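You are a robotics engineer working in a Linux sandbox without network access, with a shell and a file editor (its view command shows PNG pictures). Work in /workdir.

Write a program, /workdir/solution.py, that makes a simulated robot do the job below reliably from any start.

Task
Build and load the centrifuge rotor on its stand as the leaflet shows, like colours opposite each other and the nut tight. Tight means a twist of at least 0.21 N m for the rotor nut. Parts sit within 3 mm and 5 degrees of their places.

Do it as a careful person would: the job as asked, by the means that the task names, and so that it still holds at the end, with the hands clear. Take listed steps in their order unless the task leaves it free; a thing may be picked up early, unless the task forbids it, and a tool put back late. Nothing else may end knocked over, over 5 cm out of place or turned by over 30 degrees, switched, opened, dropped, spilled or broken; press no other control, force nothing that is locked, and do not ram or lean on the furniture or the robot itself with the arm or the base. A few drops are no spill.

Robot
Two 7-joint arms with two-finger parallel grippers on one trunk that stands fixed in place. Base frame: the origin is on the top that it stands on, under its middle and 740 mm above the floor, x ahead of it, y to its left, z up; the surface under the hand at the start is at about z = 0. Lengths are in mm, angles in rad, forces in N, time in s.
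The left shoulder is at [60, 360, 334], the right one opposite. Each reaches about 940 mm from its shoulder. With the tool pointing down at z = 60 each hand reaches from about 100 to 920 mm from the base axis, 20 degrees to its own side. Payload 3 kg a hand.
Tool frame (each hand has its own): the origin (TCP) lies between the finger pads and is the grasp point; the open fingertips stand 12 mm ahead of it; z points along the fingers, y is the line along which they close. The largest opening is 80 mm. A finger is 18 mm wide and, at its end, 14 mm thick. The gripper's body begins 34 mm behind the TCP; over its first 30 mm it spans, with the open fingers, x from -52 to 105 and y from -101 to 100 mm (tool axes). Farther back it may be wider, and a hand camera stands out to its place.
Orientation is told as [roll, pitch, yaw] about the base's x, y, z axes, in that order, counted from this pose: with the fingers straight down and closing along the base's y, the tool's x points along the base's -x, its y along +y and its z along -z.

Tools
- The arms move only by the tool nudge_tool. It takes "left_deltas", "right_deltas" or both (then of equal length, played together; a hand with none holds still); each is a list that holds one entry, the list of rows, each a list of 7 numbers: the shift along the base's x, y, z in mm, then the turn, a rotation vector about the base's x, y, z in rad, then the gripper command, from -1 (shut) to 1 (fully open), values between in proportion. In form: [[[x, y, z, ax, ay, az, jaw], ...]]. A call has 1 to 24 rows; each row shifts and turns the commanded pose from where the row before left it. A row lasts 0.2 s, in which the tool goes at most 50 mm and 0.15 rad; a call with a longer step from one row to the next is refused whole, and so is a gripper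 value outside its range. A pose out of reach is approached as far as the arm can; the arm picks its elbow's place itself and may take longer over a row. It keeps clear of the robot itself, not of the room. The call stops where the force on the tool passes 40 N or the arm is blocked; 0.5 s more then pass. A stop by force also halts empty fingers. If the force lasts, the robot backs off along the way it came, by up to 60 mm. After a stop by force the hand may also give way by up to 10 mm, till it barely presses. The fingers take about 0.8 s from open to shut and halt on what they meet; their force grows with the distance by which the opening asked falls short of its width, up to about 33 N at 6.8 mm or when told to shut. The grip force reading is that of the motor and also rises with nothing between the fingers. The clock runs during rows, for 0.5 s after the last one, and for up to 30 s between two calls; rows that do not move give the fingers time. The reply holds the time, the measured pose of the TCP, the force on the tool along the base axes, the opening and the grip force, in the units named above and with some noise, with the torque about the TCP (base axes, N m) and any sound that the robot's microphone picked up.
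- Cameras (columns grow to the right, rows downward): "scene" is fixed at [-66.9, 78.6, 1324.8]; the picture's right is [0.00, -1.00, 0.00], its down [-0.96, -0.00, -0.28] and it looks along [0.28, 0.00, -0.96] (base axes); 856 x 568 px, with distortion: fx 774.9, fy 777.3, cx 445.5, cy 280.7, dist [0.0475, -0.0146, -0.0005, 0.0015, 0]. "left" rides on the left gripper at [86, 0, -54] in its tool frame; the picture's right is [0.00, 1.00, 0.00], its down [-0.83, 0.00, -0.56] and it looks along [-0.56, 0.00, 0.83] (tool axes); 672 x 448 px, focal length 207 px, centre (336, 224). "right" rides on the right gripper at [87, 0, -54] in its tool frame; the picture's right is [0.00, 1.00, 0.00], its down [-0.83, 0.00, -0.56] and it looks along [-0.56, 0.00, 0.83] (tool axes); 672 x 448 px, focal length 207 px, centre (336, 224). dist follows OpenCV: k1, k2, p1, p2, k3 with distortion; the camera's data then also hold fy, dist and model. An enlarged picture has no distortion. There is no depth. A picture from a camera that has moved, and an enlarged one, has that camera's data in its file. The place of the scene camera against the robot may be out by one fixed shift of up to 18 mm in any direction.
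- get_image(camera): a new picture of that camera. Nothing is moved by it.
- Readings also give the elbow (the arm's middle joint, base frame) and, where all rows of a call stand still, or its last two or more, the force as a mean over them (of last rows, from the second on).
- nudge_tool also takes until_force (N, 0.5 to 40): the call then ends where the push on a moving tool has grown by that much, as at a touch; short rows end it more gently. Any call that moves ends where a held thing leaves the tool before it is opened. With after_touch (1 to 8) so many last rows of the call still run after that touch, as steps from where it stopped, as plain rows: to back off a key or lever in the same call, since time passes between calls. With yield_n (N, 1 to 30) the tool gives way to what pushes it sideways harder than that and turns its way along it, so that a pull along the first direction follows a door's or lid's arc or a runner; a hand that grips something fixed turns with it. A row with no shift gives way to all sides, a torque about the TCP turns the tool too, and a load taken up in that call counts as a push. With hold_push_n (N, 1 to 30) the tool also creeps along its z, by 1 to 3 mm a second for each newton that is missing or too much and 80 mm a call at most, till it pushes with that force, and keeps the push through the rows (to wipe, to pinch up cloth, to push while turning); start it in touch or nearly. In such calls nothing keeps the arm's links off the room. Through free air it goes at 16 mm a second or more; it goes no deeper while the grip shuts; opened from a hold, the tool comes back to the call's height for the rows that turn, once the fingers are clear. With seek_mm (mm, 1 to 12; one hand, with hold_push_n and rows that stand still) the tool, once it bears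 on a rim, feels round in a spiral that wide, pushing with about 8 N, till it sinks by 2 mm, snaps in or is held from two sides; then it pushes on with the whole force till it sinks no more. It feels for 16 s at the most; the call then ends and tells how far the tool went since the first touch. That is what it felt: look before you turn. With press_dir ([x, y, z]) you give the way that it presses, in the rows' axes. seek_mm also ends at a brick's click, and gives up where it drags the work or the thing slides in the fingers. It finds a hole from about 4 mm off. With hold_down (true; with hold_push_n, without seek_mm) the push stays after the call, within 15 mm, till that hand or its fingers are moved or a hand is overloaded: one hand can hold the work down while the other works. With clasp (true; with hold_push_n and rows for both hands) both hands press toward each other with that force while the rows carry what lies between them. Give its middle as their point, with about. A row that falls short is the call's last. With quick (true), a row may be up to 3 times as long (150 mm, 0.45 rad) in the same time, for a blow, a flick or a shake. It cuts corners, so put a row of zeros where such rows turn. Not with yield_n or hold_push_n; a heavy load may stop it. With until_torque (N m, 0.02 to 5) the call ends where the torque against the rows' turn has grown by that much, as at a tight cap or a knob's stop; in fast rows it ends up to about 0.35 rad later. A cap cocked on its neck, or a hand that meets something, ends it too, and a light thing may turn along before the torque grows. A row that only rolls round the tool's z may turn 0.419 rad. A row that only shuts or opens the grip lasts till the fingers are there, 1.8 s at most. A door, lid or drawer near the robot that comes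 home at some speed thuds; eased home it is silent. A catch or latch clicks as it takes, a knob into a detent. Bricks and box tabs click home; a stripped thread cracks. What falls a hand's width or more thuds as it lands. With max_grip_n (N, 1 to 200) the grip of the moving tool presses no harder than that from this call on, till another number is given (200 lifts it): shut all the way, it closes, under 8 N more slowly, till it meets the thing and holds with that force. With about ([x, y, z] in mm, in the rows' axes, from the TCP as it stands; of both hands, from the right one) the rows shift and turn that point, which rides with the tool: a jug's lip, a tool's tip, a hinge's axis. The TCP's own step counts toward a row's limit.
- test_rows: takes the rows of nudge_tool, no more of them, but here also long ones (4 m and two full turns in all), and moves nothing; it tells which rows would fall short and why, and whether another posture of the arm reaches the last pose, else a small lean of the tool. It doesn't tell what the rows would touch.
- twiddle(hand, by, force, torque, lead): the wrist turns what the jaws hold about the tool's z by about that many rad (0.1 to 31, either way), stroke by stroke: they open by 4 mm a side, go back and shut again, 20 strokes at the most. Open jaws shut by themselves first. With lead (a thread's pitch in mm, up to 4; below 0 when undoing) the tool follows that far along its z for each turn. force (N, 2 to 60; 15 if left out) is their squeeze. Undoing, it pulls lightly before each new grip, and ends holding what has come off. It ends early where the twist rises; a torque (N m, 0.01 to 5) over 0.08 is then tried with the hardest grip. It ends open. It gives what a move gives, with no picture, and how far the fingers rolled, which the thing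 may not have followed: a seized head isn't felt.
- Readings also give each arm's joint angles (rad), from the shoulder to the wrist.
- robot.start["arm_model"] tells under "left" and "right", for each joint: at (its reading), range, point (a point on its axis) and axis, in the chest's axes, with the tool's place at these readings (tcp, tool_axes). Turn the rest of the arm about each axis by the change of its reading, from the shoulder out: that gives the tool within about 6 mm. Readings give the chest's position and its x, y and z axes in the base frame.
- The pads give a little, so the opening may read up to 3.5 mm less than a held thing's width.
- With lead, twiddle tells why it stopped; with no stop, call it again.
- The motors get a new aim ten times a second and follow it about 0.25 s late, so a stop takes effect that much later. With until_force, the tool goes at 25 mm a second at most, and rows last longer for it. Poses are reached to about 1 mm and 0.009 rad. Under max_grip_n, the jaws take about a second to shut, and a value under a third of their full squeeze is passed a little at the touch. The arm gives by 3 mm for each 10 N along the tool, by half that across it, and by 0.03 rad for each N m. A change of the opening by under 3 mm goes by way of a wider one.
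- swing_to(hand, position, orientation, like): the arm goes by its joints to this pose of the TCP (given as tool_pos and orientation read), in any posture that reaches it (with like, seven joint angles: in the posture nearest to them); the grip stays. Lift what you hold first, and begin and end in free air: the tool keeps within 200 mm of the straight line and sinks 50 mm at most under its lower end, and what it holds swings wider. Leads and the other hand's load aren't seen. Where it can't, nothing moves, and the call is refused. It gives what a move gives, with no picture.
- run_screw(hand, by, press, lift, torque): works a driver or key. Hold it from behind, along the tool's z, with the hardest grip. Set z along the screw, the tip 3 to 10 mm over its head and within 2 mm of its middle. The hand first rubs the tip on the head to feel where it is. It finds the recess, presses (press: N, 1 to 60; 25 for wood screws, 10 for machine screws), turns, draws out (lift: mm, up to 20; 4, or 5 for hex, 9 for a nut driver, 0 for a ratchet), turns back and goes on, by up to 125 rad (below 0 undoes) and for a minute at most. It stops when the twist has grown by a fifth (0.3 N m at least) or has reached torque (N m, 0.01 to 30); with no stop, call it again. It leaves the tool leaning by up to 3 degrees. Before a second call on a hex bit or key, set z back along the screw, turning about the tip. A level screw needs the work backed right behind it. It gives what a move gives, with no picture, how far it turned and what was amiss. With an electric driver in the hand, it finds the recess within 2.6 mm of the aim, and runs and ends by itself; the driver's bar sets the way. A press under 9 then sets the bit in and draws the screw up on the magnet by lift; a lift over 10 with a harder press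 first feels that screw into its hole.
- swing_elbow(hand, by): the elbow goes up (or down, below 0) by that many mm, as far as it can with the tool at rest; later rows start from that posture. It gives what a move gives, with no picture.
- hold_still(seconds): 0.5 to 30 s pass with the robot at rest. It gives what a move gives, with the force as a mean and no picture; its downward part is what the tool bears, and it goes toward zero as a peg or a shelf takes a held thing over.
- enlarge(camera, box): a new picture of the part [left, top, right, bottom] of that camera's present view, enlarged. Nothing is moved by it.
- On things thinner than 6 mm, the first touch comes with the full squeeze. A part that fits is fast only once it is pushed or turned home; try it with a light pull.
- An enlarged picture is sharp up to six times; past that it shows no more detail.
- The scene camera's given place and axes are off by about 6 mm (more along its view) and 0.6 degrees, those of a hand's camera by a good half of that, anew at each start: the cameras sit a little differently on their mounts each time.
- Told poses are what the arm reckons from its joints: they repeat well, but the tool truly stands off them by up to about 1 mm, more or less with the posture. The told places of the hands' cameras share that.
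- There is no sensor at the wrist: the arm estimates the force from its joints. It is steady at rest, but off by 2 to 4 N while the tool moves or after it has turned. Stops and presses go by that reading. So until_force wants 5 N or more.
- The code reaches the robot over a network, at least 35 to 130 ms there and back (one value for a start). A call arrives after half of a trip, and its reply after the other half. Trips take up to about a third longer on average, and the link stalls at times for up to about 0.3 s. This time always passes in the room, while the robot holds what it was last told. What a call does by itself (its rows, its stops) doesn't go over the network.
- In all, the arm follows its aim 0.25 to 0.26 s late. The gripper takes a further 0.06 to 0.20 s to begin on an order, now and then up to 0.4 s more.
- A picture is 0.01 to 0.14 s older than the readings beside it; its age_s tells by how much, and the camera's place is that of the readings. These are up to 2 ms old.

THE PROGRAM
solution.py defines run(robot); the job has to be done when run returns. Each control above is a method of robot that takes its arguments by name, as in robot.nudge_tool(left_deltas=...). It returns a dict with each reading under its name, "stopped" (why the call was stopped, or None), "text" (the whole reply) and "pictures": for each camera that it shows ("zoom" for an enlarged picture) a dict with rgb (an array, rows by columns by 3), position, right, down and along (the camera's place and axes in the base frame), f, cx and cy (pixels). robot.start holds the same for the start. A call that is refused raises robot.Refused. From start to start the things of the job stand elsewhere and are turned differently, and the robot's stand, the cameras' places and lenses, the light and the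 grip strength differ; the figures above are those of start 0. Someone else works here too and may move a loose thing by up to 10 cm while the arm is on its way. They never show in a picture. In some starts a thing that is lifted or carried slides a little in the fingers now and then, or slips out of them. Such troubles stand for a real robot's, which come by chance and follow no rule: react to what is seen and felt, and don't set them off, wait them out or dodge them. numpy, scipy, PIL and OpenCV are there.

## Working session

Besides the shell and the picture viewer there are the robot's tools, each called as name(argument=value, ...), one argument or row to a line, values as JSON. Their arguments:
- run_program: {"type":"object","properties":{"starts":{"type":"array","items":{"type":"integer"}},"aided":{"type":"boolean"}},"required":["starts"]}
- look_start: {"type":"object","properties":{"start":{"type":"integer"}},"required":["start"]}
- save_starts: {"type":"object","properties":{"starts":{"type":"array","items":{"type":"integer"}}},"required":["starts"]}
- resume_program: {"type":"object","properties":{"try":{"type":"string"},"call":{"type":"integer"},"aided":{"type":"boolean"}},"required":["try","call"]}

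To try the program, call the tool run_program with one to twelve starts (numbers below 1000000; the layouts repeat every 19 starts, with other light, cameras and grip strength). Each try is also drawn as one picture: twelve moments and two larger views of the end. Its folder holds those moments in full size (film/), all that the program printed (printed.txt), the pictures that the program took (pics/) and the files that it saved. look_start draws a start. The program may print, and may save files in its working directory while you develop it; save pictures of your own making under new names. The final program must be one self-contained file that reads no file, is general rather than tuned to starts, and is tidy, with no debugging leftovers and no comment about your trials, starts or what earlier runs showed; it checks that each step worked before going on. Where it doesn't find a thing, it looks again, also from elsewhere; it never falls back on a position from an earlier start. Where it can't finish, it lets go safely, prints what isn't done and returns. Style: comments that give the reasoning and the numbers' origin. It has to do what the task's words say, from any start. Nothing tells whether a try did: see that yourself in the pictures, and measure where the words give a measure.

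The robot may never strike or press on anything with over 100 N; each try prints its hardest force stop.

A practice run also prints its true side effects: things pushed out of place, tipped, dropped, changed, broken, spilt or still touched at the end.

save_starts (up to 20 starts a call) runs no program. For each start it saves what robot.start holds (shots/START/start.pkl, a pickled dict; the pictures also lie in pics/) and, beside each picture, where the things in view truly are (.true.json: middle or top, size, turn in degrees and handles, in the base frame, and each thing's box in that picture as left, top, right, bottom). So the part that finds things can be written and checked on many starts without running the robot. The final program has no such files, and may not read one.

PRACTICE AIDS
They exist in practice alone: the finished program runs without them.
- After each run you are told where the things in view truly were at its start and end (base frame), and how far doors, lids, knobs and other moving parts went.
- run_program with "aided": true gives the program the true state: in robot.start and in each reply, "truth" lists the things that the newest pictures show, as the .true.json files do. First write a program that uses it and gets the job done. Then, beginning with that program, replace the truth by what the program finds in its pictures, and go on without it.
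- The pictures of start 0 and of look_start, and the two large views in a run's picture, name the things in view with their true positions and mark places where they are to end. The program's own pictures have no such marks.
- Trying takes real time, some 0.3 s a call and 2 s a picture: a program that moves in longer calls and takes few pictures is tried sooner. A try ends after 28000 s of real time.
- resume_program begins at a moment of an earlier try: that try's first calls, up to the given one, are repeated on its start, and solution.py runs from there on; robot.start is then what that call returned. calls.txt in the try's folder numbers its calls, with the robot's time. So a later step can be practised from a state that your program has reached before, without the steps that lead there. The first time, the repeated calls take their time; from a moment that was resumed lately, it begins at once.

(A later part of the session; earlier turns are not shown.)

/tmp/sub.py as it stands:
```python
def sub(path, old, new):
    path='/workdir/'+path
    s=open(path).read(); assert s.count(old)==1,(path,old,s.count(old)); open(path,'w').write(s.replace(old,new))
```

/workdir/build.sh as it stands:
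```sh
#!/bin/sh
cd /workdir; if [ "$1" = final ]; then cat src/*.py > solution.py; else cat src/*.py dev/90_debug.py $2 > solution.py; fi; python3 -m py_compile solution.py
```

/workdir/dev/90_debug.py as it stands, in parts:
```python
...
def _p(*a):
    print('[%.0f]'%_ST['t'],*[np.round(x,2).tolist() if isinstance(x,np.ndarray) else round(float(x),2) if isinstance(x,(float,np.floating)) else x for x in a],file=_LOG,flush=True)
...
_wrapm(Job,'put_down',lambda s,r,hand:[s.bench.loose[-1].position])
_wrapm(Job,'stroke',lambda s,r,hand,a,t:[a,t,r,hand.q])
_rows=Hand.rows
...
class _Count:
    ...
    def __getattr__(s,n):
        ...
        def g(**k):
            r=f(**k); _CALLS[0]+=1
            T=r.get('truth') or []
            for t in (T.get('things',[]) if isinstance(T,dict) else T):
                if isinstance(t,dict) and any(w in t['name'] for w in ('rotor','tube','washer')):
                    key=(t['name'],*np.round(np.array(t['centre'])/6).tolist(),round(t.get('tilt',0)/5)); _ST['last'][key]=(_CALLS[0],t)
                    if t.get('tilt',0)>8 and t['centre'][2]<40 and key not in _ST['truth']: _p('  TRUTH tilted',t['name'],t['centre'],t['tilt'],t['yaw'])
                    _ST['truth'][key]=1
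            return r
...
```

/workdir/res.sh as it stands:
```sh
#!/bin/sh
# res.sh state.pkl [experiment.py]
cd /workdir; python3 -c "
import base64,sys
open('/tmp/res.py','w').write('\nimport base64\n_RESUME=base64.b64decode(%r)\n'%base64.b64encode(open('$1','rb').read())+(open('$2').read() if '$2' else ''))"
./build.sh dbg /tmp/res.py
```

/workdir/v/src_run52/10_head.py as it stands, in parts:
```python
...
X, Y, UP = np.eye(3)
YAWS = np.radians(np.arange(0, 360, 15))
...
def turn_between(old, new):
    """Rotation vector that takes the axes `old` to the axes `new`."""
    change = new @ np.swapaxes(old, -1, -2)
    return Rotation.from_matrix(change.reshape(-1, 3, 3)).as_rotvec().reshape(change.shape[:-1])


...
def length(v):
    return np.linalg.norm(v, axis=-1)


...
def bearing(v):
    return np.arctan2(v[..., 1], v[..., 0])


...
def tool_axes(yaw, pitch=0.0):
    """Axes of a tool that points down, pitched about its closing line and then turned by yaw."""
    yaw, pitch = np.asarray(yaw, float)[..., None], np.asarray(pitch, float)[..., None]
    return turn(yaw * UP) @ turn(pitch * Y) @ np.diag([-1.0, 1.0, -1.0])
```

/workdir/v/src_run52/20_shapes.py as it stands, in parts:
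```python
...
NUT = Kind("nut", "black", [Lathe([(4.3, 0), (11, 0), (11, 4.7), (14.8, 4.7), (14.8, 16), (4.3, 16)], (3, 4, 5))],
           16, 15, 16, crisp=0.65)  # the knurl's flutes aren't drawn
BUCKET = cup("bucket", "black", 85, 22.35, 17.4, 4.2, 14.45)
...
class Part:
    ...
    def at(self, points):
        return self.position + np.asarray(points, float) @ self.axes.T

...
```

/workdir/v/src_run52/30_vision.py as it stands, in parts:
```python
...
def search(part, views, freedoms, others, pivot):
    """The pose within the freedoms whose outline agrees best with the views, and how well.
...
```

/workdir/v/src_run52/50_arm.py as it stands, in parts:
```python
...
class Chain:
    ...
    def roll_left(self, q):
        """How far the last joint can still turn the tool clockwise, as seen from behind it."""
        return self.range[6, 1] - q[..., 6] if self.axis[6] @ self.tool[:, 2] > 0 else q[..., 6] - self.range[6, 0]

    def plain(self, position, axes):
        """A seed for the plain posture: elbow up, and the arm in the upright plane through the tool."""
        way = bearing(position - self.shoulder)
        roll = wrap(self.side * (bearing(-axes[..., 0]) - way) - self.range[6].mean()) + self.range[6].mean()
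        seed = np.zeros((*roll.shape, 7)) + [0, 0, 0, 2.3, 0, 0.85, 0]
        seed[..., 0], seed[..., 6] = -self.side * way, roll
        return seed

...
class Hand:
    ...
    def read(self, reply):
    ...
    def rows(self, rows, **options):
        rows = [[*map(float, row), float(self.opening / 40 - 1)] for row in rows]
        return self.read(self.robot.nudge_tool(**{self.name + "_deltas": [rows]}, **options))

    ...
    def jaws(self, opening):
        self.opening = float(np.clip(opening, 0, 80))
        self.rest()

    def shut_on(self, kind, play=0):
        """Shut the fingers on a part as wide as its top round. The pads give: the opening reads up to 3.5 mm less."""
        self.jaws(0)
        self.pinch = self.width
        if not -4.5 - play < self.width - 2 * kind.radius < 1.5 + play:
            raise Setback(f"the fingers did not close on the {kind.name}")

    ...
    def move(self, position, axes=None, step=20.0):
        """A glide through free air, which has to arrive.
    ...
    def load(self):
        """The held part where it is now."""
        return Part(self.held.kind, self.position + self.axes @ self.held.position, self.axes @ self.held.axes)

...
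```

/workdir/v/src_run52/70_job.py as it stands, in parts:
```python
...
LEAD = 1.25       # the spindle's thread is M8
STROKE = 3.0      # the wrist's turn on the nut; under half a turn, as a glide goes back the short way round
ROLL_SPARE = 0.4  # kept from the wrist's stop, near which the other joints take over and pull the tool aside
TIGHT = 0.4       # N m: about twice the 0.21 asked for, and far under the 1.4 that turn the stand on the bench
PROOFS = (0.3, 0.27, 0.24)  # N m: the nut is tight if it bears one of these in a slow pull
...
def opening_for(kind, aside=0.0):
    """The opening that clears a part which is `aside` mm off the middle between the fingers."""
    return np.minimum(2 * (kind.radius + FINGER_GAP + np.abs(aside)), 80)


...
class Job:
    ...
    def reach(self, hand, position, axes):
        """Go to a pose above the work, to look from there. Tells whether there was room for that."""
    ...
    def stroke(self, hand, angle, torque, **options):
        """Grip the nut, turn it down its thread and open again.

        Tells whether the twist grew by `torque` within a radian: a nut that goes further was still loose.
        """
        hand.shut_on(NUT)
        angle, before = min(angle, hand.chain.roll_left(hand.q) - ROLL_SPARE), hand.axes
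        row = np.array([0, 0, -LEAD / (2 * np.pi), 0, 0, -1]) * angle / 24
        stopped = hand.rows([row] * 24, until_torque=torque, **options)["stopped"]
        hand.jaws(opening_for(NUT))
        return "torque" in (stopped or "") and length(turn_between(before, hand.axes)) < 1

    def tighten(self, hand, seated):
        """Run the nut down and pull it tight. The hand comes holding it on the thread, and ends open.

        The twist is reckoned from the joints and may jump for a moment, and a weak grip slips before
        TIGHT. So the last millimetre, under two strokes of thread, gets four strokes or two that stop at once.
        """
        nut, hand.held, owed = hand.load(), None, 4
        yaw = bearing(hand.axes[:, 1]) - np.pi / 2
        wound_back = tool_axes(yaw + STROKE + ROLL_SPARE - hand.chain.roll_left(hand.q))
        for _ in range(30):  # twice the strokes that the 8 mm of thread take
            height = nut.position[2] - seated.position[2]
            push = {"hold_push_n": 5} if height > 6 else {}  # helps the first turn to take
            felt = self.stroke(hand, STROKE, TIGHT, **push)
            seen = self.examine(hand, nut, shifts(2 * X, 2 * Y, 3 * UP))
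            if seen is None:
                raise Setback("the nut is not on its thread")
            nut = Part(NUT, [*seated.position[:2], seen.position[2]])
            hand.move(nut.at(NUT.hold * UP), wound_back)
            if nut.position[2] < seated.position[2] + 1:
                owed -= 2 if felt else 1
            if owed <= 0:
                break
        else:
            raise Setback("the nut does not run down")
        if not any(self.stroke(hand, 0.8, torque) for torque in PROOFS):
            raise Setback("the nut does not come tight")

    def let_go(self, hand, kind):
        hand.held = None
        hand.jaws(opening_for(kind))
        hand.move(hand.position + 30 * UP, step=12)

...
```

```bash
cd /workdir && awk '/STEP 2 nut/,/STEP 3/' runs/052_start121/log.txt | grep -E "stroke|STOP|fit .* nut|roll" | cut -c1-230 | tail -48
```

```text
[400]   STOP right stopped in row 12 (right hand): the torque grew by the amount asked; the commanded pose is now the measured one [365.2, -10.2, 155.3] F [-2.0, -0.3, -0.3] w 29.0 []
[400]   roll [365.2, -10.2, 155.3] F [-2.0, -0.3, -0.3] grip 33.7 w 29.0
[401] stroke 3.0 0.4 False [0.49, 0.07, 0.35, 2.52, -0.05, 0.56, 0.07] cpu 0.01
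[401]   fit 42 nut 0.72 top [365.05, -10.31, 155.22] d [-0.34, -0.24, -0.29] turn [0.0, 0.0, 0.0]
[411]   STOP right stopped in row 14 (right hand): the torque grew by the amount asked; the commanded pose is now the measured one [365.2, -10.8, 154.6] F [-2.5, 0.9, -1.4] w 28.6 []
[411]   roll [365.2, -10.8, 154.6] F [-2.5, 0.9, -1.4] grip 34.0 w 28.6
[412] stroke 3.0 0.4 False [0.5, 0.07, 0.35, 2.52, -0.05, 0.56, 0.37] cpu 0.01
[412]   fit 43 nut 0.65 top [365.8, -10.48, 154.07] d [0.41, -0.4, -1.15] turn [0.0, 0.0, 0.0]
[422]   STOP right stopped in row 14 (right hand): the torque grew by the amount asked; the commanded pose is now the measured one [365.4, -10.5, 153.9] F [-3.0, 0.1, -0.4] w 28.6 []
[422]   roll [365.4, -10.5, 153.9] F [-3.0, 0.1, -0.4] grip 33.7 w 28.6
[424] stroke 3.0 0.4 False [0.48, 0.07, 0.37, 2.52, -0.05, 0.56, 0.16] cpu 0.01
[424]   fit 44 nut 0.7 top [364.51, -11.0, 154.88] d [-0.88, -0.93, 0.81] turn [0.0, 0.0, 0.0]
[433]   STOP right stopped in row 11 (right hand): the torque grew by the amount asked; the commanded pose is now the measured one [365.1, -10.7, 154.7] F [-1.6, -1.0, -1.5] w 28.6 []
[433]   roll [365.1, -10.7, 154.7] F [-1.6, -1.0, -1.5] grip 34.3 w 28.6
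[434] stroke 3.0 0.4 False [0.46, 0.07, 0.39, 2.52, -0.04, 0.56, -0.03] cpu 0.01
[434]   fit 45 nut 0.71 top [364.93, -10.54, 154.07] d [-0.46, -0.46, -0.82] turn [0.0, 0.0, 0.0]
[444]   STOP right stopped in row 9 (right hand): the torque grew by the amount asked; the commanded pose is now the measured one [365.0, -11.0, 154.3] F [0.7, -0.1, 0.7] w 28.6 []
[444]   roll [365.0, -11.0, 154.3] F [0.7, -0.1, 0.7] grip 33.9 w 28.6
[445] stroke 3.0 0.4 True [0.44, 0.07, 0.41, 2.52, -0.05, 0.56, -0.33] cpu 0.01
[445]   fit 46 nut 0.71 top [364.97, -11.04, 154.1] d [-0.42, -0.96, 0.03] turn [0.0, 0.0, 0.0]
[455]   STOP right stopped in row 18 (right hand): the torque grew by the amount asked; the commanded pose is now the measured one [365.5, -10.7, 153.7] F [-3.0, -0.8, 0.0] w 28.4 []
[455]   roll [365.5, -10.7, 153.7] F [-3.0, -0.8, 0.0] grip 33.6 w 28.4
[456] stroke 3.0 0.4 False [0.49, 0.07, 0.35, 2.52, -0.05, 0.56, 0.78] cpu 0.01
[456]   fit 47 nut 0.73 top [364.35, -10.64, 153.85] d [-1.04, -0.56, -0.25] turn [0.0, 0.0, 0.0]
[469]   STOP right stopped in row 17 (right hand): the torque grew by the amount asked; the commanded pose is now the measured one [365.5, -10.5, 153.2] F [-3.1, 2.0, -1.9] w 28.4 []
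[469]   roll [365.5, -10.5, 153.2] F [-3.1, 2.0, -1.9] grip 33.5 w 28.4
[470] stroke 3.0 0.4 False [0.48, 0.08, 0.37, 2.52, -0.05, 0.56, 0.54] cpu 0.02
[470]   fit 48 nut 0.69 top [365.13, -10.62, 153.18] d [-0.26, -0.55, -0.67] turn [0.0, 0.0, 0.0]
[480]   STOP right stopped in row 13 (right hand): the torque grew by the amount asked; the commanded pose is now the measured one [365.4, -10.5, 152.9] F [-0.8, -0.4, -0.1] w 29.2 []
[480]   roll [365.4, -10.5, 152.9] F [-0.8, -0.4, -0.1] grip 34.1 w 29.2
[482] stroke 3.0 0.4 False [0.45, 0.08, 0.39, 2.52, -0.06, 0.56, 0.19] cpu 0.01
[482]   fit 49 nut 0.73 top [365.25, -10.4, 152.74] d [-0.14, -0.32, -0.43] turn [0.0, 0.0, 0.0]
[494]   STOP right stopped in row 21 (right hand): the torque grew by the amount asked; the commanded pose is now the measured one [365.4, -10.6, 151.9] F [-2.7, 1.7, -2.0] w 29.0 []
[494]   roll [365.4, -10.6, 151.9] F [-2.7, 1.7, -2.0] grip 34.3 w 29.0
[495] stroke 3.0 0.4 False [0.5, 0.08, 0.35, 2.52, -0.05, 0.55, 1.12] cpu 0.02
[495]   fit 50 nut 0.76 top [365.17, -10.39, 152.43] d [-0.22, -0.32, -0.31] turn [0.0, 0.0, 0.0]
[507]   STOP right stopped in row 12 (right hand): the torque grew by the amount asked; the commanded pose is now the measured one [365.2, -10.7, 151.2] F [-2.3, 0.1, 0.9] w 28.6 []
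[507]   roll [365.2, -10.7, 151.2] F [-2.3, 0.1, 0.9] grip 33.9 w 28.6
[508] stroke 3.0 0.4 False [0.43, 0.08, 0.41, 2.52, -0.06, 0.55, 0.03] cpu 0.01
[508]   fit 51 nut 0.75 top [365.29, -10.5, 152.0] d [-0.11, -0.42, -0.43] turn [0.0, 0.0, 0.0]
[518]   STOP right stopped in row 15 (right hand): the torque grew by the amount asked; the commanded pose is now the measured one [365.5, -10.3, 152.4] F [-1.7, 0.9, 0.2] w 29.2 []
[518]   roll [365.5, -10.3, 152.4] F [-1.7, 0.9, 0.2] grip 34.0 w 29.2
[519] stroke 3.0 0.4 False [0.45, 0.08, 0.4, 2.52, -0.06, 0.55, 0.4] cpu 0.01
[519]   fit 52 nut 0.67 top [365.07, -10.34, 152.12] d [-0.33, -0.26, 0.12] turn [0.0, 0.0, 0.0]
[527]   STOP right stopped in row 5 (right hand): the torque grew by the amount asked; the commanded pose is now the measured one [365.6, -10.8, 152.2] F [-1.2, 0.6, -1.1] w 29.2 []
[527]   roll [365.6, -10.8, 152.2] F [-1.2, 0.6, -1.1] grip 33.5 w 29.2
[528] stroke 0.8 0.3 True [0.36, 0.08, 0.49, 2.52, -0.07, 0.56, -1.13] cpu 0.01
[531]   fit 53 nut 0.75 top [365.26, -10.82, 152.19] d [-0.13, -0.74, 0.19] turn [0.0, 0.0, 0.0]
```

View /workdir/runs/052_start121/film.png

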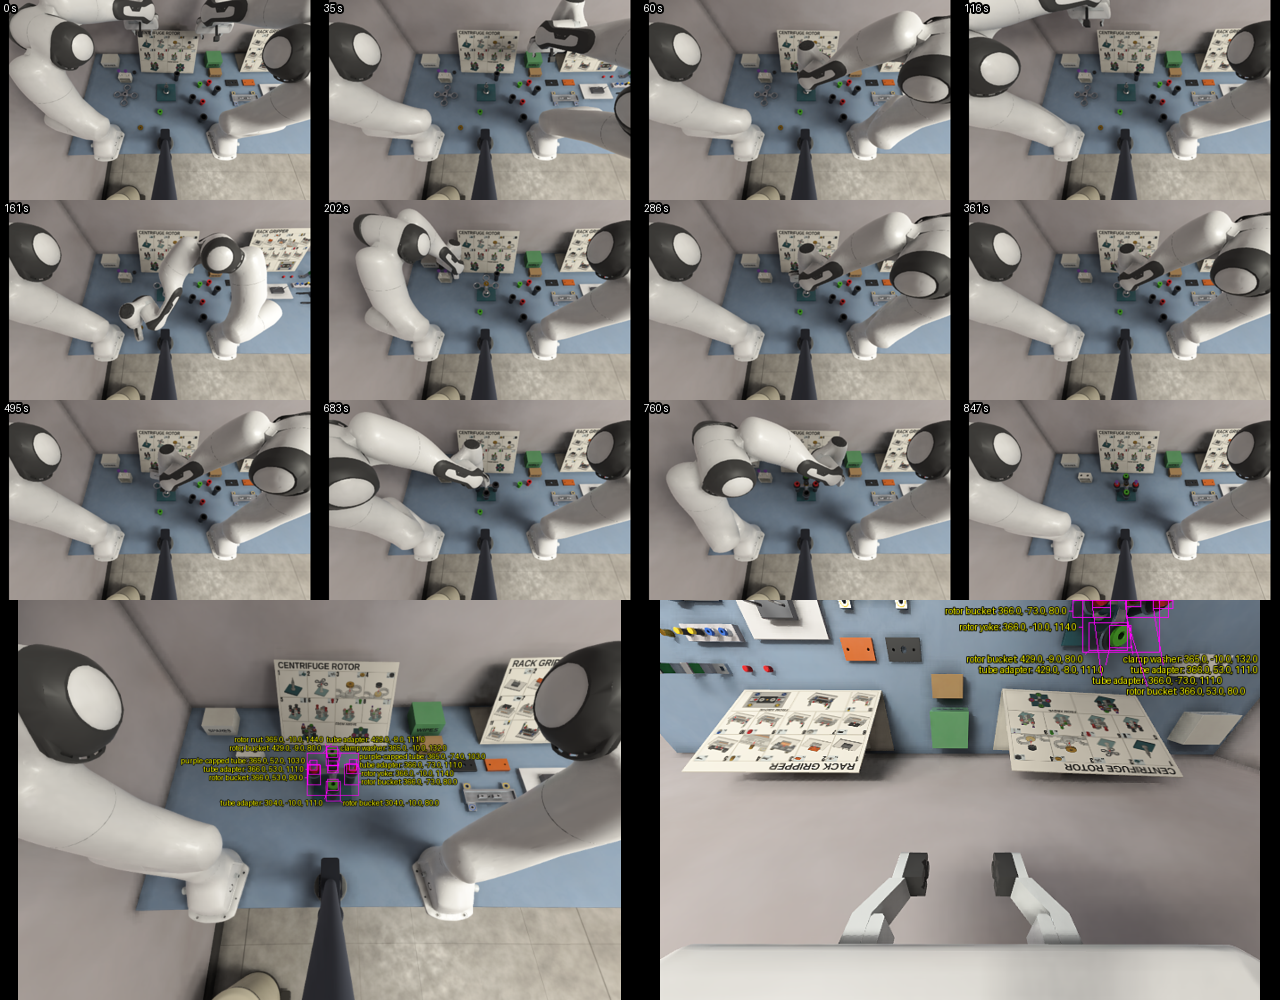

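```bash
cd /workdir && cat > /tmp/tq.py <<'E'
import re,glob,sys
for d in sorted(glob.glob('/workdir/runs/0*')):
    try: L=open(d+'/log.txt').read().split('\n')
    except: continue
    if int(d.split('/')[-1][:3])<int(sys.argv[1]): continue
    out=[];row=None;grip=None;hand=None;on=False
    for l in L:
        if 'torque grew' in l: row=int(re.search(r'row (\d+)',l).group(1))
        elif ' roll ' in l:
            m=re.search(r'grip (\S+)',l); grip=m and m.group(1)
        elif ' stroke ' in l:
            a=l.split(); out.append(('P' if a[2]=='0.8' else '')+(str(row) if row else '-')); row=None; on=True
        elif on and re.search(r'fit \d+ nut',l):
            z=float(re.search(r'top \[.*?, .*?, (.*?)\]',l).group(1))-152; on=False
            if z<2.2: out[-1]+='(%.1f)'%z
        elif 'plan_put' in l and not out: hand='L' if ' left ' in l else 'R'
    if out: print(d.split('/')[-1][:14].ljust(14),hand,grip,' '.join(out))
E
python3 /tmp/tq.py 0
```

```text
039_start53    R 20.6 - - - 22 4 - - - 11 2 5 - -(1.2) -(1.0) -(0.2) -(-0.2) 2(-0.5) - 3(-0.1)
042_start64    R 41.2 - - - - - - - - -(2.0) -(1.5) -(1.2) -(0.5) 24(-0.1) 3(-0.2) P2(0.4)
042_start66    R 42.3 - - - - - - - - -(1.9) -(1.2) -(0.8) -(0.3) -(-0.1) 4(-0.1) P2(0.2)
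042_start69    R 26.3 6 - - - 6 - - - 20 -(2.1) -(2.0) -(1.2) -(0.8) -(-0.4) 14(0.1) P7(0.6)
042_start70    R 27.3 - - - - - - - - -(1.8) -(1.7) -(1.0) -(0.3) 23(-0.5) P3(0.4)
042_start75    R 34.9 - 24 - - 9 22 - - 19 19 -(1.8) 16(1.7) 16(1.1) 24(0.7) -(-0.0) 7(-0.1) P2(0.5)
044_start80    L 22.0 - - - - - - - - -(1.6) -(-0.4) -(0.1) -(-0.2) 21(-0.7) P2(-0.1)
044_start81    L 22.9 - - - - - - - -(2.0) -(1.5) -(1.1) -(0.4) -(-0.1) 22(-1.2) 5(-0.7) P3(0.2)
044_start82    R 25.3 19 24 23 24 23 21 - - 20 -(2.2) -(1.7) 22(1.3) -(0.4) -(-0.2) 5(-0.6) P3(0.3)
044_start83    R 20.7 - - - - - - - - -(1.9) -(1.1) -(0.7) -(0.1) -(-0.6) -(-0.1) P6(0.7)
044_start84    L 29.3 - - - - - - - - -(1.8) -(1.3) -(0.5) -(0.1) 18(-0.2) 3(-0.5) P5(0.3)
044_start88    R 38.1 16 12 18 19 20 13 15 17 16 15 17 13 20 5 24(1.9) 13(1.5) 7(1.5) 19(0.9) 16(1.0) 18(-0.2) 13(-0.3) P19(-0.1)
044_start90    R 37.3 - - - - - - - - -(2.2) -(1.3) -(1.2) -(0.2) 23(0.2) 2(0.1) P4(0.8)
044_start91    R 22.8 - - - - - - - -(2.1) -(1.5) -(0.8) -(0.3) -(-0.0) 21(-0.2) P13(0.0)
044_start92    R 28.8 - - - - - - - - -(2.1) -(1.7) -(1.1) -(0.2) -(-0.1) 3(-0.3) P11(0.4)
044_start93    R 27.2 - - - - - - - - - -(1.9) -(1.2) -(0.5) -(0.2) 3(-0.6) P6(0.4)
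045_start104   R 44.6 - - - - - - - - - -(1.5) -(0.6) -(0.2) -(-0.0) 6(-0.7) P2(0.1)
045_start105   R 39.2 - - - - - - - - -(2.1) -(1.4) -(0.9) -(-0.0) 24(-0.0) 3(-0.7) P2(0.8)
045_start106   R 38.9 - - - - 5 18 - - - -(2.1) -(1.9) 22(1.1) 24(0.5) 18(0.3) 10(-0.7) 3(-0.4) P6(0.4)
045_start108   R 29.7 - - - - - - - - -(1.8) -(1.4) -(0.8) -(0.0) 24(-0.2) 4(-0.4) P11(0.4)
045_start113   R 26.1 - - - - 21 - - 18 14(1.5) -(1.4) 14(1.6) -(0.2) -(0.2) -(-0.3) 11(-1.1) P4(-0.1)
045_start95    L 32.5 - - - - - - - - -(1.9) -(1.1) -(0.6) 10(0.6) -(-0.6) P- P19(0.2)
045_start96    R 23.1 - - - - - - - - - -(1.6) -(1.1) -(0.6) 18(-0.1) 8(-0.5) P9(0.5)
045_start97    L 41.1 - - - - - - - - -(1.9) -(1.4) -(0.7) -(0.0) -(-0.8) 2(-0.7) P2(0.3)
045_start98    R 34.9 - - - - 9 - -(2.0) - - -(1.8) 20(1.3) -(0.5) -(-0.1) 19(-0.4) 3(-0.5) P9(0.4)
049_start1000  R 31.0 - -(-5.3) -(-5.5) -(-5.5) -(-4.4) -(-4.9)
049_start1003  R 23.1 - 23 - 17 21 - 20 24 17 23(2.1) 23(0.9) 19(0.9) 23(0.7) -(-0.2) P- P3(-0.0)
049_start1004  L 42.2 4 - - - 9 - - 19 - 16 16(2.0) 12(1.8) -(1.2) -(0.9) 15(0.2) 14(-0.1) 17(-0.2) P18(0.1)
049_start1005  L 24.7 - - - - - - - -(1.7) -(1.1) -(0.8) -(0.1) -(-0.6) 17(-0.5) P9(-0.2)
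049_start1006  R 39.4 - - - - - - - - - -(1.6) -(0.7) -(0.2) 23(-0.3) 2(-0.3) P3(0.3)
049_start1007  L 28.8 - - - - - - - -(2.0) -(2.0) -(1.3) -(0.6) -(0.1) 18(-0.2) 4(-0.8) P3(-0.4)
052_start118   L 32.9 - - - - - - - 11 - -(1.8) -(1.3) -(0.6) -(-0.2) 8(-0.2) P3(0.3)
052_start119   L 36.6 - - - - - - - - -(1.6) -(1.6) -(1.3) -(0.2) 19(0.2) 3(-0.3) P8(0.3)
052_start120   R 40.2 - - - - - - - - -(2.1) -(0.9) -(0.2) -(-0.2) -(-0.5) P3(0.5)
052_start121   R 33.5 15 20 17 13 15 15 9 14 14 18 11 14 12 14(2.1) 14 11(2.1) 9(2.1) 18(1.8) 17(1.2) 13(0.7) 21(0.4) 12(0.0) 15(0.1) P5(0.2)
052_start122   L 26.4 - - - - - - - - -(1.9) -(1.3) -(0.8) -(-0.2) -(-0.1) -(-0.2) P9(-0.3)
052_start126   R 39.7 - - - - - - - - -(2.2) -(1.4) -(0.8) -(0.5) 18(-0.1) 3(-0.4) P2(0.1)
052_start128   R 31.4 - - - - - - - - -(2.2) -(1.1) -(0.6) -(0.2) 23(-0.1) 3(-0.3) P13(0.2)
052_start129   R 29.9 - - - - - - - 22 -(2.1) -(1.5) -(0.9) -(0.2) 22(-0.1) 5(-0.1) P2(0.2)
052_start130   L 36.3 - - - - - - - -(2.2) -(2.1) -(1.2) -(0.8) -(-0.2) 20(-0.6) 3(-0.8) P7(0.2)
052_start131   R 26.3 - - - - - - - - -(2.1) -(1.2) -(0.6) -(0.1) 20(0.1) 3(0.2) P3(0.6)
```

```bash
cd /workdir && cat > /tmp/exp.py <<'E'
def _nut(job,hand):
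    T=job.robot.get_image(camera=hand.name).get('truth') or []
    T=T.get('things',[]) if isinstance(T,dict) else T
    return [(t['centre'],t['yaw']) for t in T if t['name'] in('rotor nut','rotor yoke')]
def _experiment(job):
    b=job.bench; nut=b.fitted.pop(); hand=job.hands[1]
    ax=tool_axes(np.radians(75)); seeds=[y for y in YAWS if hand.chain.roll_left(hand.chain.plain(nut.at(NUT.hold*UP),tool_axes(y)))>STROKE+ROLL_SPARE]
    job.reach(hand,nut.at((NUT.hold+45)*UP),tool_axes(seeds[0])); hand.jaws(opening_for(NUT))
    yaw=bearing(hand.axes[:,1])-np.pi/2; back=tool_axes(yaw+STROKE+ROLL_SPARE-hand.chain.roll_left(hand.q))
    hand.move(nut.at((NUT.hold+20)*UP),back); hand.move(nut.at(NUT.hold*UP),back,step=5)
    print('before',_nut(job,hand))
    hand.shut_on(NUT); a0=hand.axes
    for i in range(14):
        r=hand.rows([[0,0,0,0,0,-0.03]]*2+[[0]*6]*3)
        print('wrist %.1f'%np.degrees(length(turn_between(a0,hand.axes))),'Mz %.2f'%r['right_moment'][2],_nut(job,hand))
    hand.jaws(opening_for(NUT)); print('open',_nut(job,hand))
    for tq in (0.4,0.4,0.4,0.6,0.6,0.8):
        hand.move(nut.at(NUT.hold*UP),back); job.stroke(hand,STROKE,tq); print(tq,'wrist %.1f'%np.degrees(length(turn_between(back,hand.axes))),_nut(job,hand))
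    job.let_go(hand,NUT)
E
./res.sh runs/052_start121/state_302.pkl /tmp/exp.py
```

```text
(no output)
```

resume_program(
  try="052_start121",
  call=302,
  aided=true,
)

```text
start 121: the program ran to its end; ended at 608 s after 71 calls; force stops 0; side effects: none; picture: runs/053_start121/film.png
truly, at the start (base frame, mm): rotor yoke middle [345.0, 291.0, 14.0], turned 176.0 degrees; clamp washer middle [104.0, 165.0, 4.0], turned 165.0 degrees; rotor bucket middle [480.0, -89.0, 43.0], turned -21.0 degrees; tube adapter middle [274.0, -263.0, 23.0], turned -134.0 degrees; rotor bucket middle [354.0, -366.0, 43.0], turned -50.0 degrees; tube adapter middle [202.0, 34.0, 23.0], turned -111.0 degrees; rotor bucket middle [151.0, -243.0, 43.0], turned 74.0 degrees; tube adapter middle [433.0, -331.0, 23.0], turned 72.0 degrees; rotor bucket middle [290.0, -188.0, 43.0], turned 137.0 degrees; tube adapter middle [417.0, -260.0, 23.0], turned -9.0 degrees; purple-capped tube middle [479.0, 277.0, 64.0], turned -92.0 degrees; purple-capped tube middle [481.0, 325.0, 64.0], turned -92.0 degrees; rotor nut middle [546.0, 244.0, 8.0], turned -121.0 degrees; leaflet middle [641.0, -23.0, 133.0], turned -92.0 degrees; carton of wipes middle [645.0, -390.0, 38.0], turned -90.0 degrees; carton of seals middle [530.0, -395.0, 20.0], turned -90.0 degrees
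truly, at the end (base frame, mm): rotor yoke middle [365.0, -10.0, 114.0], turned 180.0 degrees; clamp washer middle [365.0, -10.0, 132.0], turned 105.0 degrees; rotor bucket middle [480.0, -89.0, 43.0], turned -21.0 degrees; tube adapter middle [274.0, -263.0, 23.0], turned -134.0 degrees; rotor bucket middle [354.0, -366.0, 43.0], turned -50.0 degrees; tube adapter middle [202.0, 34.0, 23.0], turned -111.0 degrees; rotor bucket middle [151.0, -243.0, 43.0], turned 74.0 degrees; tube adapter middle [433.0, -331.0, 23.0], turned 72.0 degrees; rotor bucket middle [290.0, -188.0, 43.0], turned 137.0 degrees; tube adapter middle [417.0, -260.0, 23.0], turned -9.0 degrees; purple-capped tube middle [479.0, 277.0, 64.0], turned -92.0 degrees; purple-capped tube middle [481.0, 325.0, 64.0], turned -92.0 degrees; rotor nut middle [365.0, -10.0, 144.0], turned 79.0 degrees; rotor stand middle [365.0, -10.0, 73.0], turned -90.0 degrees; leaflet middle [641.0, -23.0, 133.0], turned -92.0 degrees; tube stand middle [480.0, 301.0, 33.0], turned -92.0 degrees
before [([365.0, -10.0, 114.0], 180.0), ([365.0, -10.0, 144.0], 113.0)]
wrist 2.9 Mz 0.13 [([365.0, -10.0, 114.0], 180.0), ([365.0, -10.0, 144.0], 110.0)]
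wrist 6.4 Mz -0.02 [([365.0, -10.0, 114.0], 180.0), ([365.0, -10.0, 144.0], 106.0)]
wrist 10.0 Mz 0.17 [([365.0, -10.0, 114.0], 180.0), ([365.0, -10.0, 144.0], 103.0)]
wrist 13.1 Mz 0.20 [([365.0, -10.0, 114.0], 180.0), ([365.0, -10.0, 144.0], 99.0)]
wrist 16.7 Mz 0.21 [([365.0, -10.0, 114.0], 180.0), ([365.0, -10.0, 144.0], 96.0)]
wrist 19.9 Mz 0.34 [([365.0, -10.0, 114.0], 180.0), ([365.0, -10.0, 144.0], 93.0)]
wrist 23.3 Mz 0.33 [([365.0, -10.0, 114.0], 180.0), ([365.0, -10.0, 144.0], 90.0)]
wrist 26.8 Mz 0.27 [([365.0, -10.0, 114.0], 180.0), ([365.0, -10.0, 144.0], 86.0)]
wrist 30.0 Mz 0.39 [([365.0, -10.0, 114.0], 180.0), ([365.0, -10.0, 144.0], 84.0)]
wrist 33.5 Mz 0.13 [([365.0, -10.0, 114.0], 180.0), ([365.0, -10.0, 144.0], 83.0)]
wrist 37.0 Mz 0.23 [([365.0, -10.0, 114.0], 180.0), ([365.0, -10.0, 144.0], 83.0)]
wrist 40.7 Mz 0.41 [([365.0, -10.0, 114.0], 180.0), ([365.0, -10.0, 144.0], 83.0)]
wrist 43.9 Mz 0.34 [([365.0, -10.0, 114.0], 180.0), ([365.0, -10.0, 144.0], 83.0)]
wrist 47.4 Mz 0.13 [([365.0, -10.0, 114.0], 180.0), ([365.0, -10.0, 144.0], 82.0)]
open [([365.0, -10.0, 114.0], 180.0), ([365.0, -10.0, 144.0], 82.0)]
0.4 wrist 0.2 [([365.0, -10.0, 114.0], 180.0), ([365.0, -10.0, 144.0], 81.0)]
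0.4 wrist 0.6 [([365.0, -10.0, 114.0], 180.0), ([365.0, -10.0, 144.0], 80.0)]
0.4 wrist 2.2 [([365.0, -10.0, 114.0], 180.0), ([365.0, -10.0, 144.0], 80.0)]
0.6 wrist 59.9 [([365.0, -10.0, 114.0], 180.0), ([365.0, -10.0, 144.0], 80.0)]
0.6 wrist 30.8 [([365.0, -10.0, 114.0], 180.0), ([365.0, -10.0, 144.0], 80.0)]
0.8 wrist 68.4 [([365.0, -10.0, 114.0], 180.0), ([365.0, -10.0, 144.0], 79.0)]
```

```bash
cd /workdir && grep -E "STOP|stroke" runs/053_start121/log.txt | cut -c1-140; ls runs | head -60 | tr '\n' ' '; echo; grep -il -E "crack|strip" runs/*/printed.txt runs/*/log.txt 2>/dev/null | head; for f in runs/0[0-2]*/printed.txt; do if grep -q -i -E "twiddle|torque|Mz" $f; then echo "== $f"; grep -i -E "twiddle|torque|Mz" $f | cut -c1-260 | tail -8; fi; done | head -90
```

```text
[572]   STOP right stopped in row 2 (right hand): the torque grew by the amount asked; the commanded pose is now the measured one [365.2, -1
[573] stroke 3.0 0.4 True [1.06, 0.08, -0.2, 2.52, 0.03, 0.56, -1.35] cpu 0.01
[576]   STOP right stopped in row 2 (right hand): the torque grew by the amount asked; the commanded pose is now the measured one [364.4, -9
[578] stroke 3.0 0.4 True [1.05, 0.08, -0.19, 2.52, 0.03, 0.55, -1.34] cpu 0.02
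[582]   STOP right stopped in row 2 (right hand): the torque grew by the amount asked; the commanded pose is now the measured one [364.9, -1
[583] stroke 3.0 0.4 True [1.04, 0.07, -0.18, 2.52, 0.03, 0.55, -1.31] cpu 0.01
[589]   STOP right stopped in row 9 (right hand): the torque grew by the amount asked; the commanded pose is now the measured one [365.5, -9
[590] stroke 3.0 0.6 False [1.06, 0.08, -0.2, 2.52, 0.03, 0.55, -0.3] cpu 0.01
[597]   STOP right stopped in row 5 (right hand): the torque grew by the amount asked; the commanded pose is now the measured one [365.1, -9
[598] stroke 3.0 0.6 True [0.98, 0.08, -0.13, 2.52, 0.02, 0.55, -0.8] cpu 0.01
[605]   STOP right stopped in row 11 (right hand): the torque grew by the amount asked; the commanded pose is now the measured one [365.7, -
[606] stroke 3.0 0.8 False [0.96, 0.07, -0.11, 2.52, 0.01, 0.55, -0.14] cpu 0.01
002_start1 003_start2 003_start5 004_start0 005_start0 006_start0 007_start5 008_start5 009_start10 010_start10 011_start0 012_start20 013_start19 013_start21 013_start22 013_start23 013_start24 013_start25 013_start26 013_start27 013_start28 014_start29 014_start30 014_start31 014_start32 014_start33 014_start34 014_start35 014_start36 014_start37 015_start19 016_start19 017_start19 017_start23 018_start19 019_start19 019_start23 019_start25 020_start19 021_start19 022_start20 022_start21 022_start22 022_start24 023_start24 024_start24 025_start24 026_start24 027_start24 028_start24 029_start24 030_start24 031_start41 031_start48 031_start49 031_start53 032_start53 033_start53 034_start53 035_start53 
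== runs/019_start19/printed.txt
['time: 427.5', 'fingers rolled: 7.261', 'strokes: 5', 'stopped: the twist at the wrist rose to the torque asked for'] [364.7  90.2 149.5] [-0.01 -0.02 -0.02] ['stopped', 'text', 'time', 'fingers rolled', 'strokes', 'truth', 'pictures']
== runs/019_start23/printed.txt
['time: 406.1', 'fingers rolled: 4.102', 'strokes: 5', 'stopped: the twist at the wrist rose to the torque asked for'] [365.3  40.  150. ] [ 0.22  0.23 -0.12] ['stopped', 'text', 'time', 'fingers rolled', 'strokes', 'truth', 'pictures']
== runs/019_start25/printed.txt
['time: 496.9', 'fingers rolled: 5.009', 'strokes: 5', 'stopped: the twist at the wrist rose to the torque asked for'] [364.8  90.4 148.4] [ 0.01 -0.04 -0.15] ['stopped', 'text', 'time', 'fingers rolled', 'strokes', 'truth', 'pictures']
== runs/024_start24/printed.txt
30 0.45 the twist at the wrist rose to the torque asked for 1.518 3 [(122.0, 144.0)] [365.1  -8.8 152.5] t 16 False
30 0.45 the twist at the wrist rose to the torque asked for 0.017 2 [(119.0, 144.0)] [365.4  -8.3 152.7] t 28 False
30 0.45 the twist at the wrist rose to the torque asked for 1.518 3 [(114.0, 144.0)] [365.1  -9.5 152.5] t 15 False
30 0.45 the twist at the wrist rose to the torque asked for 0.017 2 [(114.0, 144.0)] [365.2  -9.7 152.4] t 27 False
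15 0.45 the twist at the wrist rose to the torque asked for 3.456 4 [(128.0, 144.0)] [365.2  -9.5 152. ] t 26 False
30 0.6 the twist at the wrist rose to the torque asked for 1.518 4 [(114.0, 144.0)] [365.1  -8.5 151.7] t 25 False
30 0.6 the twist at the wrist rose to the torque asked for 4.311 5 [(113.0, 144.0)] [364.8  -9.5 153.2] t 63 False
```

```bash
cd /workdir && for r in 025 026 027 028 029 030 032 033 034 035 036 037 038; do for f in runs/${r}_*/printed.txt; do echo "== $f"; cut -c1-200 $f | tail -14; done; done | head -190
```

```text
== runs/025_start24/printed.txt
  File "solution.py", line 1667, in run
    if _RESUME: return globals().get('_experiment',lambda j:(j.work(True),j.withdraw(),print('left',len(j.steps))))(_resume(robot))
                       ~~~~~~~~~~~~~~~~~~~~~~~~~~~~~~~~~~~~~~~~~~~~~~~~~~~~~~~~~~~~~~~~~~~~~~~~~~~~~~~~~~~~~~~~~~~~^^^^^^^^^^^^^^^^
  File "solution.py", line 1683, in _experiment
    _drop(job,GREEN,(470,130,40),-0.5,0.9)
    ~~~~~^^^^^^^^^^^^^^^^^^^^^^^^^^^^^^^^^
  File "solution.py", line 1678, in _drop
    hand.move(pos,tool_axes(yaw,pitch))
    ~~~~~~~~~^^^^^^^^^^^^^^^^^^^^^^^^^^
  File "solution.py", line 882, in move
    raise Setback(f"the {self.name} hand did not arrive ({stopped or 'out of reach'})")
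<run_path>.Setback: the right hand did not arrive (stopped in row 11 (right hand): the arm was blocked; the commanded pose is now the measured one)
== runs/026_start24/printed.txt
  File "<frozen runpy>", line 203, in _run_module_as_main
  File "<frozen runpy>", line 88, in _run_code
  File "solution.py", line 1667, in run
    if _RESUME: return globals().get('_experiment',lambda j:(j.work(True),j.withdraw(),print('left',len(j.steps))))(_resume(robot))
                       ~~~~~~~~~~~~~~~~~~~~~~~~~~~~~~~~~~~~~~~~~~~~~~~~~~~~~~~~~~~~~~~~~~~~~~~~~~~~~~~~~~~~~~~~~~~~^^^^^^^^^^^^^^^^
  File "solution.py", line 1685, in _experiment
    _drop(job,BUCKET,(420,-300,12),2.6)
    ~~~~~^^^^^^^^^^^^^^^^^^^^^^^^^^^^^^
  File "solution.py", line 1679, in _drop
    job.go(hand,way.postures[0])
                ^^^^^^^^^^^^
AttributeError: 'NoneType' object has no attribute 'postures'
== runs/027_start24/printed.txt
  File "<frozen runpy>", line 203, in _run_module_as_main
  File "<frozen runpy>", line 88, in _run_code
  File "solution.py", line 1667, in run
    if _RESUME: return globals().get('_experiment',lambda j:(j.work(True),j.withdraw(),print('left',len(j.steps))))(_resume(robot))
                       ~~~~~~~~~~~~~~~~~~~~~~~~~~~~~~~~~~~~~~~~~~~~~~~~~~~~~~~~~~~~~~~~~~~~~~~~~~~~~~~~~~~~~~~~~~~~^^^^^^^^^^^^^^^^
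  File "solution.py", line 1689, in _experiment
    _drop(job,RED,[(420,-290,10),(330,-290,10),(330,-250,10)])
    ~~~~~^^^^^^^^^^^^^^^^^^^^^^^^^^^^^^^^^^^^^^^^^^^^^^^^^^^^^
  File "solution.py", line 1680, in _drop
    job.go(hand,way.postures[0])
                ^^^^^^^^^^^^
AttributeError: 'NoneType' object has no attribute 'postures'
== runs/028_start24/printed.txt
== runs/029_start24/printed.txt
Setback at the bucket: things have been moved near the bucket.
Setback at the bucket: no such part is to be seen where a hand can get at it.
Setback at the bucket: no such part is to be seen where a hand can get at it.
Setback at the bucket: no such part is to be seen where a hand can get at it.
Setback at the bucket: things have been moved near the bucket.
Setback at the red adapter: no such part is to be seen where a hand can get at it.
Setback at the red adapter: no such part is to be seen where a hand can get at it.
Setback at the red adapter: no such part is to be seen where a hand can get at it.
Setback at the red adapter: no such part is to be seen where a hand can get at it.
Setback at the red adapter: no such part is to be seen where a hand can get at it.
Setback at the red adapter: no such part is to be seen where a hand can get at it.
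left 5
== runs/030_start24/printed.txt
== runs/032_start53/printed.txt
    return _do(self,step,*a)
  File "solution.py", line 1551, in do
    hand = self.fit_in(step)
  File "solution.py", line 1527, in fit_in
    hand = self.pick(sorted(self.bench.of(step.kind), key=lambda p: length(p.position - step.part.position)))
  File "solution.py", line 1366, in pick
    self.grip(part, way)
    ~~~~~~~~~^^^^^^^^^^^
  File "solution.py", line 1352, in grip
    hand.move(position + (2 * kind.radius + 10 if part.lying else kind.height - kind.hold + 22) * UP, axes)
    ~~~~~~~~~^^^^^^^^^^^^^^^^^^^^^^^^^^^^^^^^^^^^^^^^^^^^^^^^^^^^^^^^^^^^^^^^^^^^^^^^^^^^^^^^^^^^^^^^^^^^^^
  File "solution.py", line 902, in move
    raise Setback(f"the {self.name} hand did not arrive")
<run_path>.Setback: the right hand did not arrive
== runs/033_start53/printed.txt
right_tool_pos: [101.2, 6.8, 52.6]
right_orientation: [-0.002, 0.839, 1.047]
right_ft_force: [1.9, 2.7, -0.8]
right_moment: [-0.25, 0.15, 0.17]
right_gripper_width: 79.9
right_grasp_force: 0.1
right_joint angles: [1.346, 0.496, 0.005, 2.225, 0.236, 1.246, 0.133]
right_elbow: [109.0, -142.1, 573.0]
right hand out of reach, approached as far as the arm can: row 3 (row 3: the arm would meet the robot's body; short by 5.0 mm and 0.0 rad)
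right joints allow a turn about the tool's z of: [2.269, -4.712]
chest position: [0.1, 0.1, 333.9]
chest axes: [[1.0, 0.0, 0.0], [0.0, 1.0, 0.0], [0.0, 0.0, 1.0]]
head pan, tilt: [-0.016, 1.162]
the left arm refuses a posture (it found no way there; nothing moved)
== runs/034_start53/printed.txt
349 280.3608591556549
== runs/035_start53/printed.txt
-13.7 yaw   45 pitch  48 aside  18 every row is in reach
-13.7 yaw   30 pitch  48 aside  18 every row is in reach
-13.7 yaw   60 pitch  48 aside  18  row 7, 8, 9, 10, 11, 12, 13, 14 (row 7: the arm would meet the robot's body; short by 4.0 mm and 0.0 rad; another posture)
-13.8 yaw   75 pitch  20 aside   0  row 7, 8, 9, 10, 11, 12, 13, 14 (row 7: the arm would meet the robot's body; short by 7.0 mm and 0.0 rad; no clear posture reaches the last pose from here)
-13.8 yaw  255 pitch -20 aside   0  row 7, 8, 9, 10, 11, 12, 13, 14 (row 7: the arm would meet the robot's body; short by 7.0 mm and 0.0 rad; no clear posture reaches the last pose from here)
-13.9 yaw  -45 pitch  28 aside -18  row 7, 8, 9, 10, 11, 12, 13, 14 (row 7: the arm would meet the robot's body; short by 7.0 mm and 0.0 rad; no clear posture reaches the last pose from here)
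-14.3 yaw  195 pitch -24 aside -18 every row is in reach
-14.3 yaw   75 pitch  36 aside   0  row 7, 8, 9, 10, 11, 12, 13, 14 (row 7: the arm would meet the robot's body; short by 7.0 mm and 0.0 rad; no clear posture reaches the last pose from here)
-14.4 yaw  255 pitch -28 aside  18  row 8, 9, 10, 11, 12, 13, 14 (row 8: the arm would meet the robot's body; short by 7.0 mm and 0.0 rad; no clear posture reaches the last pose from here; it does wit
-14.4 yaw  240 pitch -28 aside   0  row 8, 9, 10, 11, 12, 13, 14 (row 8: the arm would meet the robot's body; short by 7.0 mm and 0.0 rad; another posture)
-14.4 yaw  -45 pitch  24 aside  18  row 8, 9, 10, 11, 12, 13, 14 (row 8: the arm would meet the robot's body; short by 6.0 mm and 0.0 rad; another posture)
-14.4 yaw  135 pitch -24 aside -18  row 8, 9, 10, 11, 12, 13, 14 (row 8: the arm would meet the robot's body; short by 6.0 mm and 0.0 rad; another posture)
-14.4 yaw  -60 pitch  42 aside  18  row 7, 8, 9, 10, 11, 12, 13, 14 (row 7: the arm would meet the robot's body; short by 4.0 mm and 0.0 rad; no clear posture reaches the last pose from here; it does 
-14.6 yaw  -30 pitch  36 aside   0  row 9, 10, 11, 12, 13, 14 (row 9: the arm would meet the robot's body; short by 7.0 mm and 0.0 rad; another posture)
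== runs/036_start53/printed.txt
== runs/037_start53/printed.txt
  yaw 2.437 Mz 0.03 w 28.6 grip 20.6 F [-2.2  1.1  1.3] None
  yaw 2.410 Mz 0.13 w 28.6 grip 20.7 F [-5.7  0.6  3.7] None
  yaw 2.381 Mz 0.16 w 28.6 grip 20.9 F [-4.3  2.7  1.4] None
  yaw 2.349 Mz 0.09 w 28.9 grip 20.9 F [-5.   3.5  0.9] None
  yaw 2.321 Mz 0.16 w 28.9 grip 21.5 F [-5.6  1.5  2.3] None
  yaw 2.288 Mz 0.24 w 29.2 grip 21.1 F [-4.6  0.7  1.9] None
  yaw 2.260 Mz 0.16 w 29.2 grip 21.1 F [-5.9  1.2  1.1] None
  yaw 2.227 Mz 0.19 w 29.2 grip 21.1 F [-4.7  2.2  1.3] None
pulled [('rotor yoke', [315.0, -10.0, 114.0], -90.0), ('rotor nut', [315.0, -10.0, 144.0], 63.0), ('rotor stand', [315.0, -10.0, 73.0], -90.0)]
  yaw 2.173 Mz 0.05 w 29.2 grip 20.6 F [-7.5  1.8  1.5] None
  yaw 2.107 Mz 0.09 w 29.2 grip 20.9 F [-7.   4.2  2.7] None
  yaw 2.044 Mz 0.17 w 29.2 grip 21.3 F [-5.5  2.6  1.7] None
  yaw 1.981 Mz -0.09 w 28.9 grip 20.5 F [-8.8  2.   3.1] None
pulled [('rotor yoke', [315.0, -10.0, 114.0], -90.0), ('rotor nut', [315.0, -10.0, 144.0], 63.0), ('rotor stand', [315.0, -10.0, 73.0], -90.0)]
== runs/038_start53/printed.txt
    went 0.20 Mz 0.18 w 29.2 g 15.1
    went 0.20 Mz 0.19 w 29.2 g 14.7
[('nut', 77.0), ('stand', -90.0)]
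grip 200 went 0.80 Mz 0.34 w 29.6 g 21.4 [('nut', 72.0), ('stand', -90.0)]
    went 0.20 Mz 0.02 w 29.2 g 21.1
    went 0.19 Mz 0.45 w 29.2 g 21.4
    went 0.20 Mz 0.22 w 29.6 g 21.0
    went 0.21 Mz 0.25 w 28.9 g 21.1
[('nut', 70.0), ('stand', -90.0)]
th 0.2 went 0.08 Mz 0.17 w 28.6 g 21.0 STOP [('nut', 69.0), ('stand', -90.0)]
th 0.3 went 0.11 Mz 0.25 w 28.9 g 21.0 STOP [('nut', 69.0), ('stand', -90.0)]
th 0.4 went 0.79 Mz 0.11 w 29.2 g 20.9 [('nut', 69.0), ('stand', -90.0)]
th 0.5 went 0.79 Mz 0.30 w 29.2 g 21.1 [('nut', 67.0), ('stand', -90.0)]
th 0.6 went 0.79 Mz 0.25 w 29.2 g 20.5 [('nut', 67.0), ('stand', -90.0)]
```

```bash
cd /workdir && cat > /tmp/p3.py <<'E'
exec(open('/tmp/sub.py').read())
sub('src/70_job.py','''        Tells whether the twist grew by `torque` within a radian: a nut that goes further was still loose.
        """''','''        Returns how far the fingers turned, and whether they stopped because the twist grew by `torque`.
        """''')
sub('src/70_job.py','''        hand.jaws(opening_for(NUT))
        return "torque" in (stopped or "") and length(turn_between(before, hand.axes)) < 1
''','''        hand.jaws(opening_for(NUT))
        return length(turn_between(before, hand.axes)), "torque" in (stopped or "")
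''')
sub('src/70_job.py','''        The twist is reckoned from the joints and may jump for a moment, and a weak grip slips before
        TIGHT. So the last millimetre, under two strokes of thread, gets four strokes or two that stop at once.
        """
        nut, hand.held, owed = hand.load(), None, 4
''','''        The twist is reckoned from the joints and may drift by TIGHT while a free nut turns, and a weak
        grip slips on a tight one before that. So a nut that looks to be within 1 mm of the washer, which
        may be 2 in truth, is turned on for 3 mm of thread, unless three strokes running stop at once.
        """
        nut, hand.held = hand.load(), None
        owed, balks = 3 / LEAD * 2 * np.pi, 0
''')
sub('src/70_job.py','''        for _ in range(30):  # twice the strokes that the 8 mm of thread take
''','''        for _ in range(60):  # the 8 mm of thread and those 3 take 19 whole strokes, or twice as many cut short
''')
sub('src/70_job.py','''            felt = self.stroke(hand, STROKE, TIGHT, **push)
''','''            turned, felt = self.stroke(hand, STROKE, TIGHT, **push)
''')
sub('src/70_job.py','''            if nut.position[2] < seated.position[2] + 1:
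                owed -= 2 if felt else 1
            if owed <= 0:
                break
''','''            if height < 1:
                owed -= turned
                balks = balks + 1 if felt and turned < 0.45 else 0  # pads and late stop give this much on a tight nut
            if owed <= 0 or balks == 3:
                break
''')
sub('src/70_job.py','''        if not any(self.stroke(hand, 0.8, torque) for torque in PROOFS):
''','''        if not any(self.stroke(hand, 0.8, torque)[1] for torque in PROOFS):
''')
sub('dev/90_debug.py','''[a,t,r,hand.q])''','''[a,t,round(float(r[0]),2),r[1],'nut',_ST.get('nut')])''')
sub('dev/90_debug.py','''                    key=(t['name'],''','''                    if t['name']=='rotor nut': _ST['nut']=t['yaw']
                    key=(t['name'],''')
E
python3 /tmp/p3.py && awk 'length>120' src/*.py; cat > dev/96_nut.py <<'E'

# ---- practice only: stop after the nut, and log its true angle
_do1=Job.do
class _Done(BaseException): pass
def _do2(self,step):
    if step.kind is BUCKET: raise _Done()
    _do1(self,step)
    if step.kind is NUT: _p('NUT END',_ST.get('nut'))
Job.do=_do2
_run1=run
def run(robot):
    try: _run1(robot)
    except _Done: pass
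E
./build.sh dbg dev/96_nut.py
```

```text
(no output)
```

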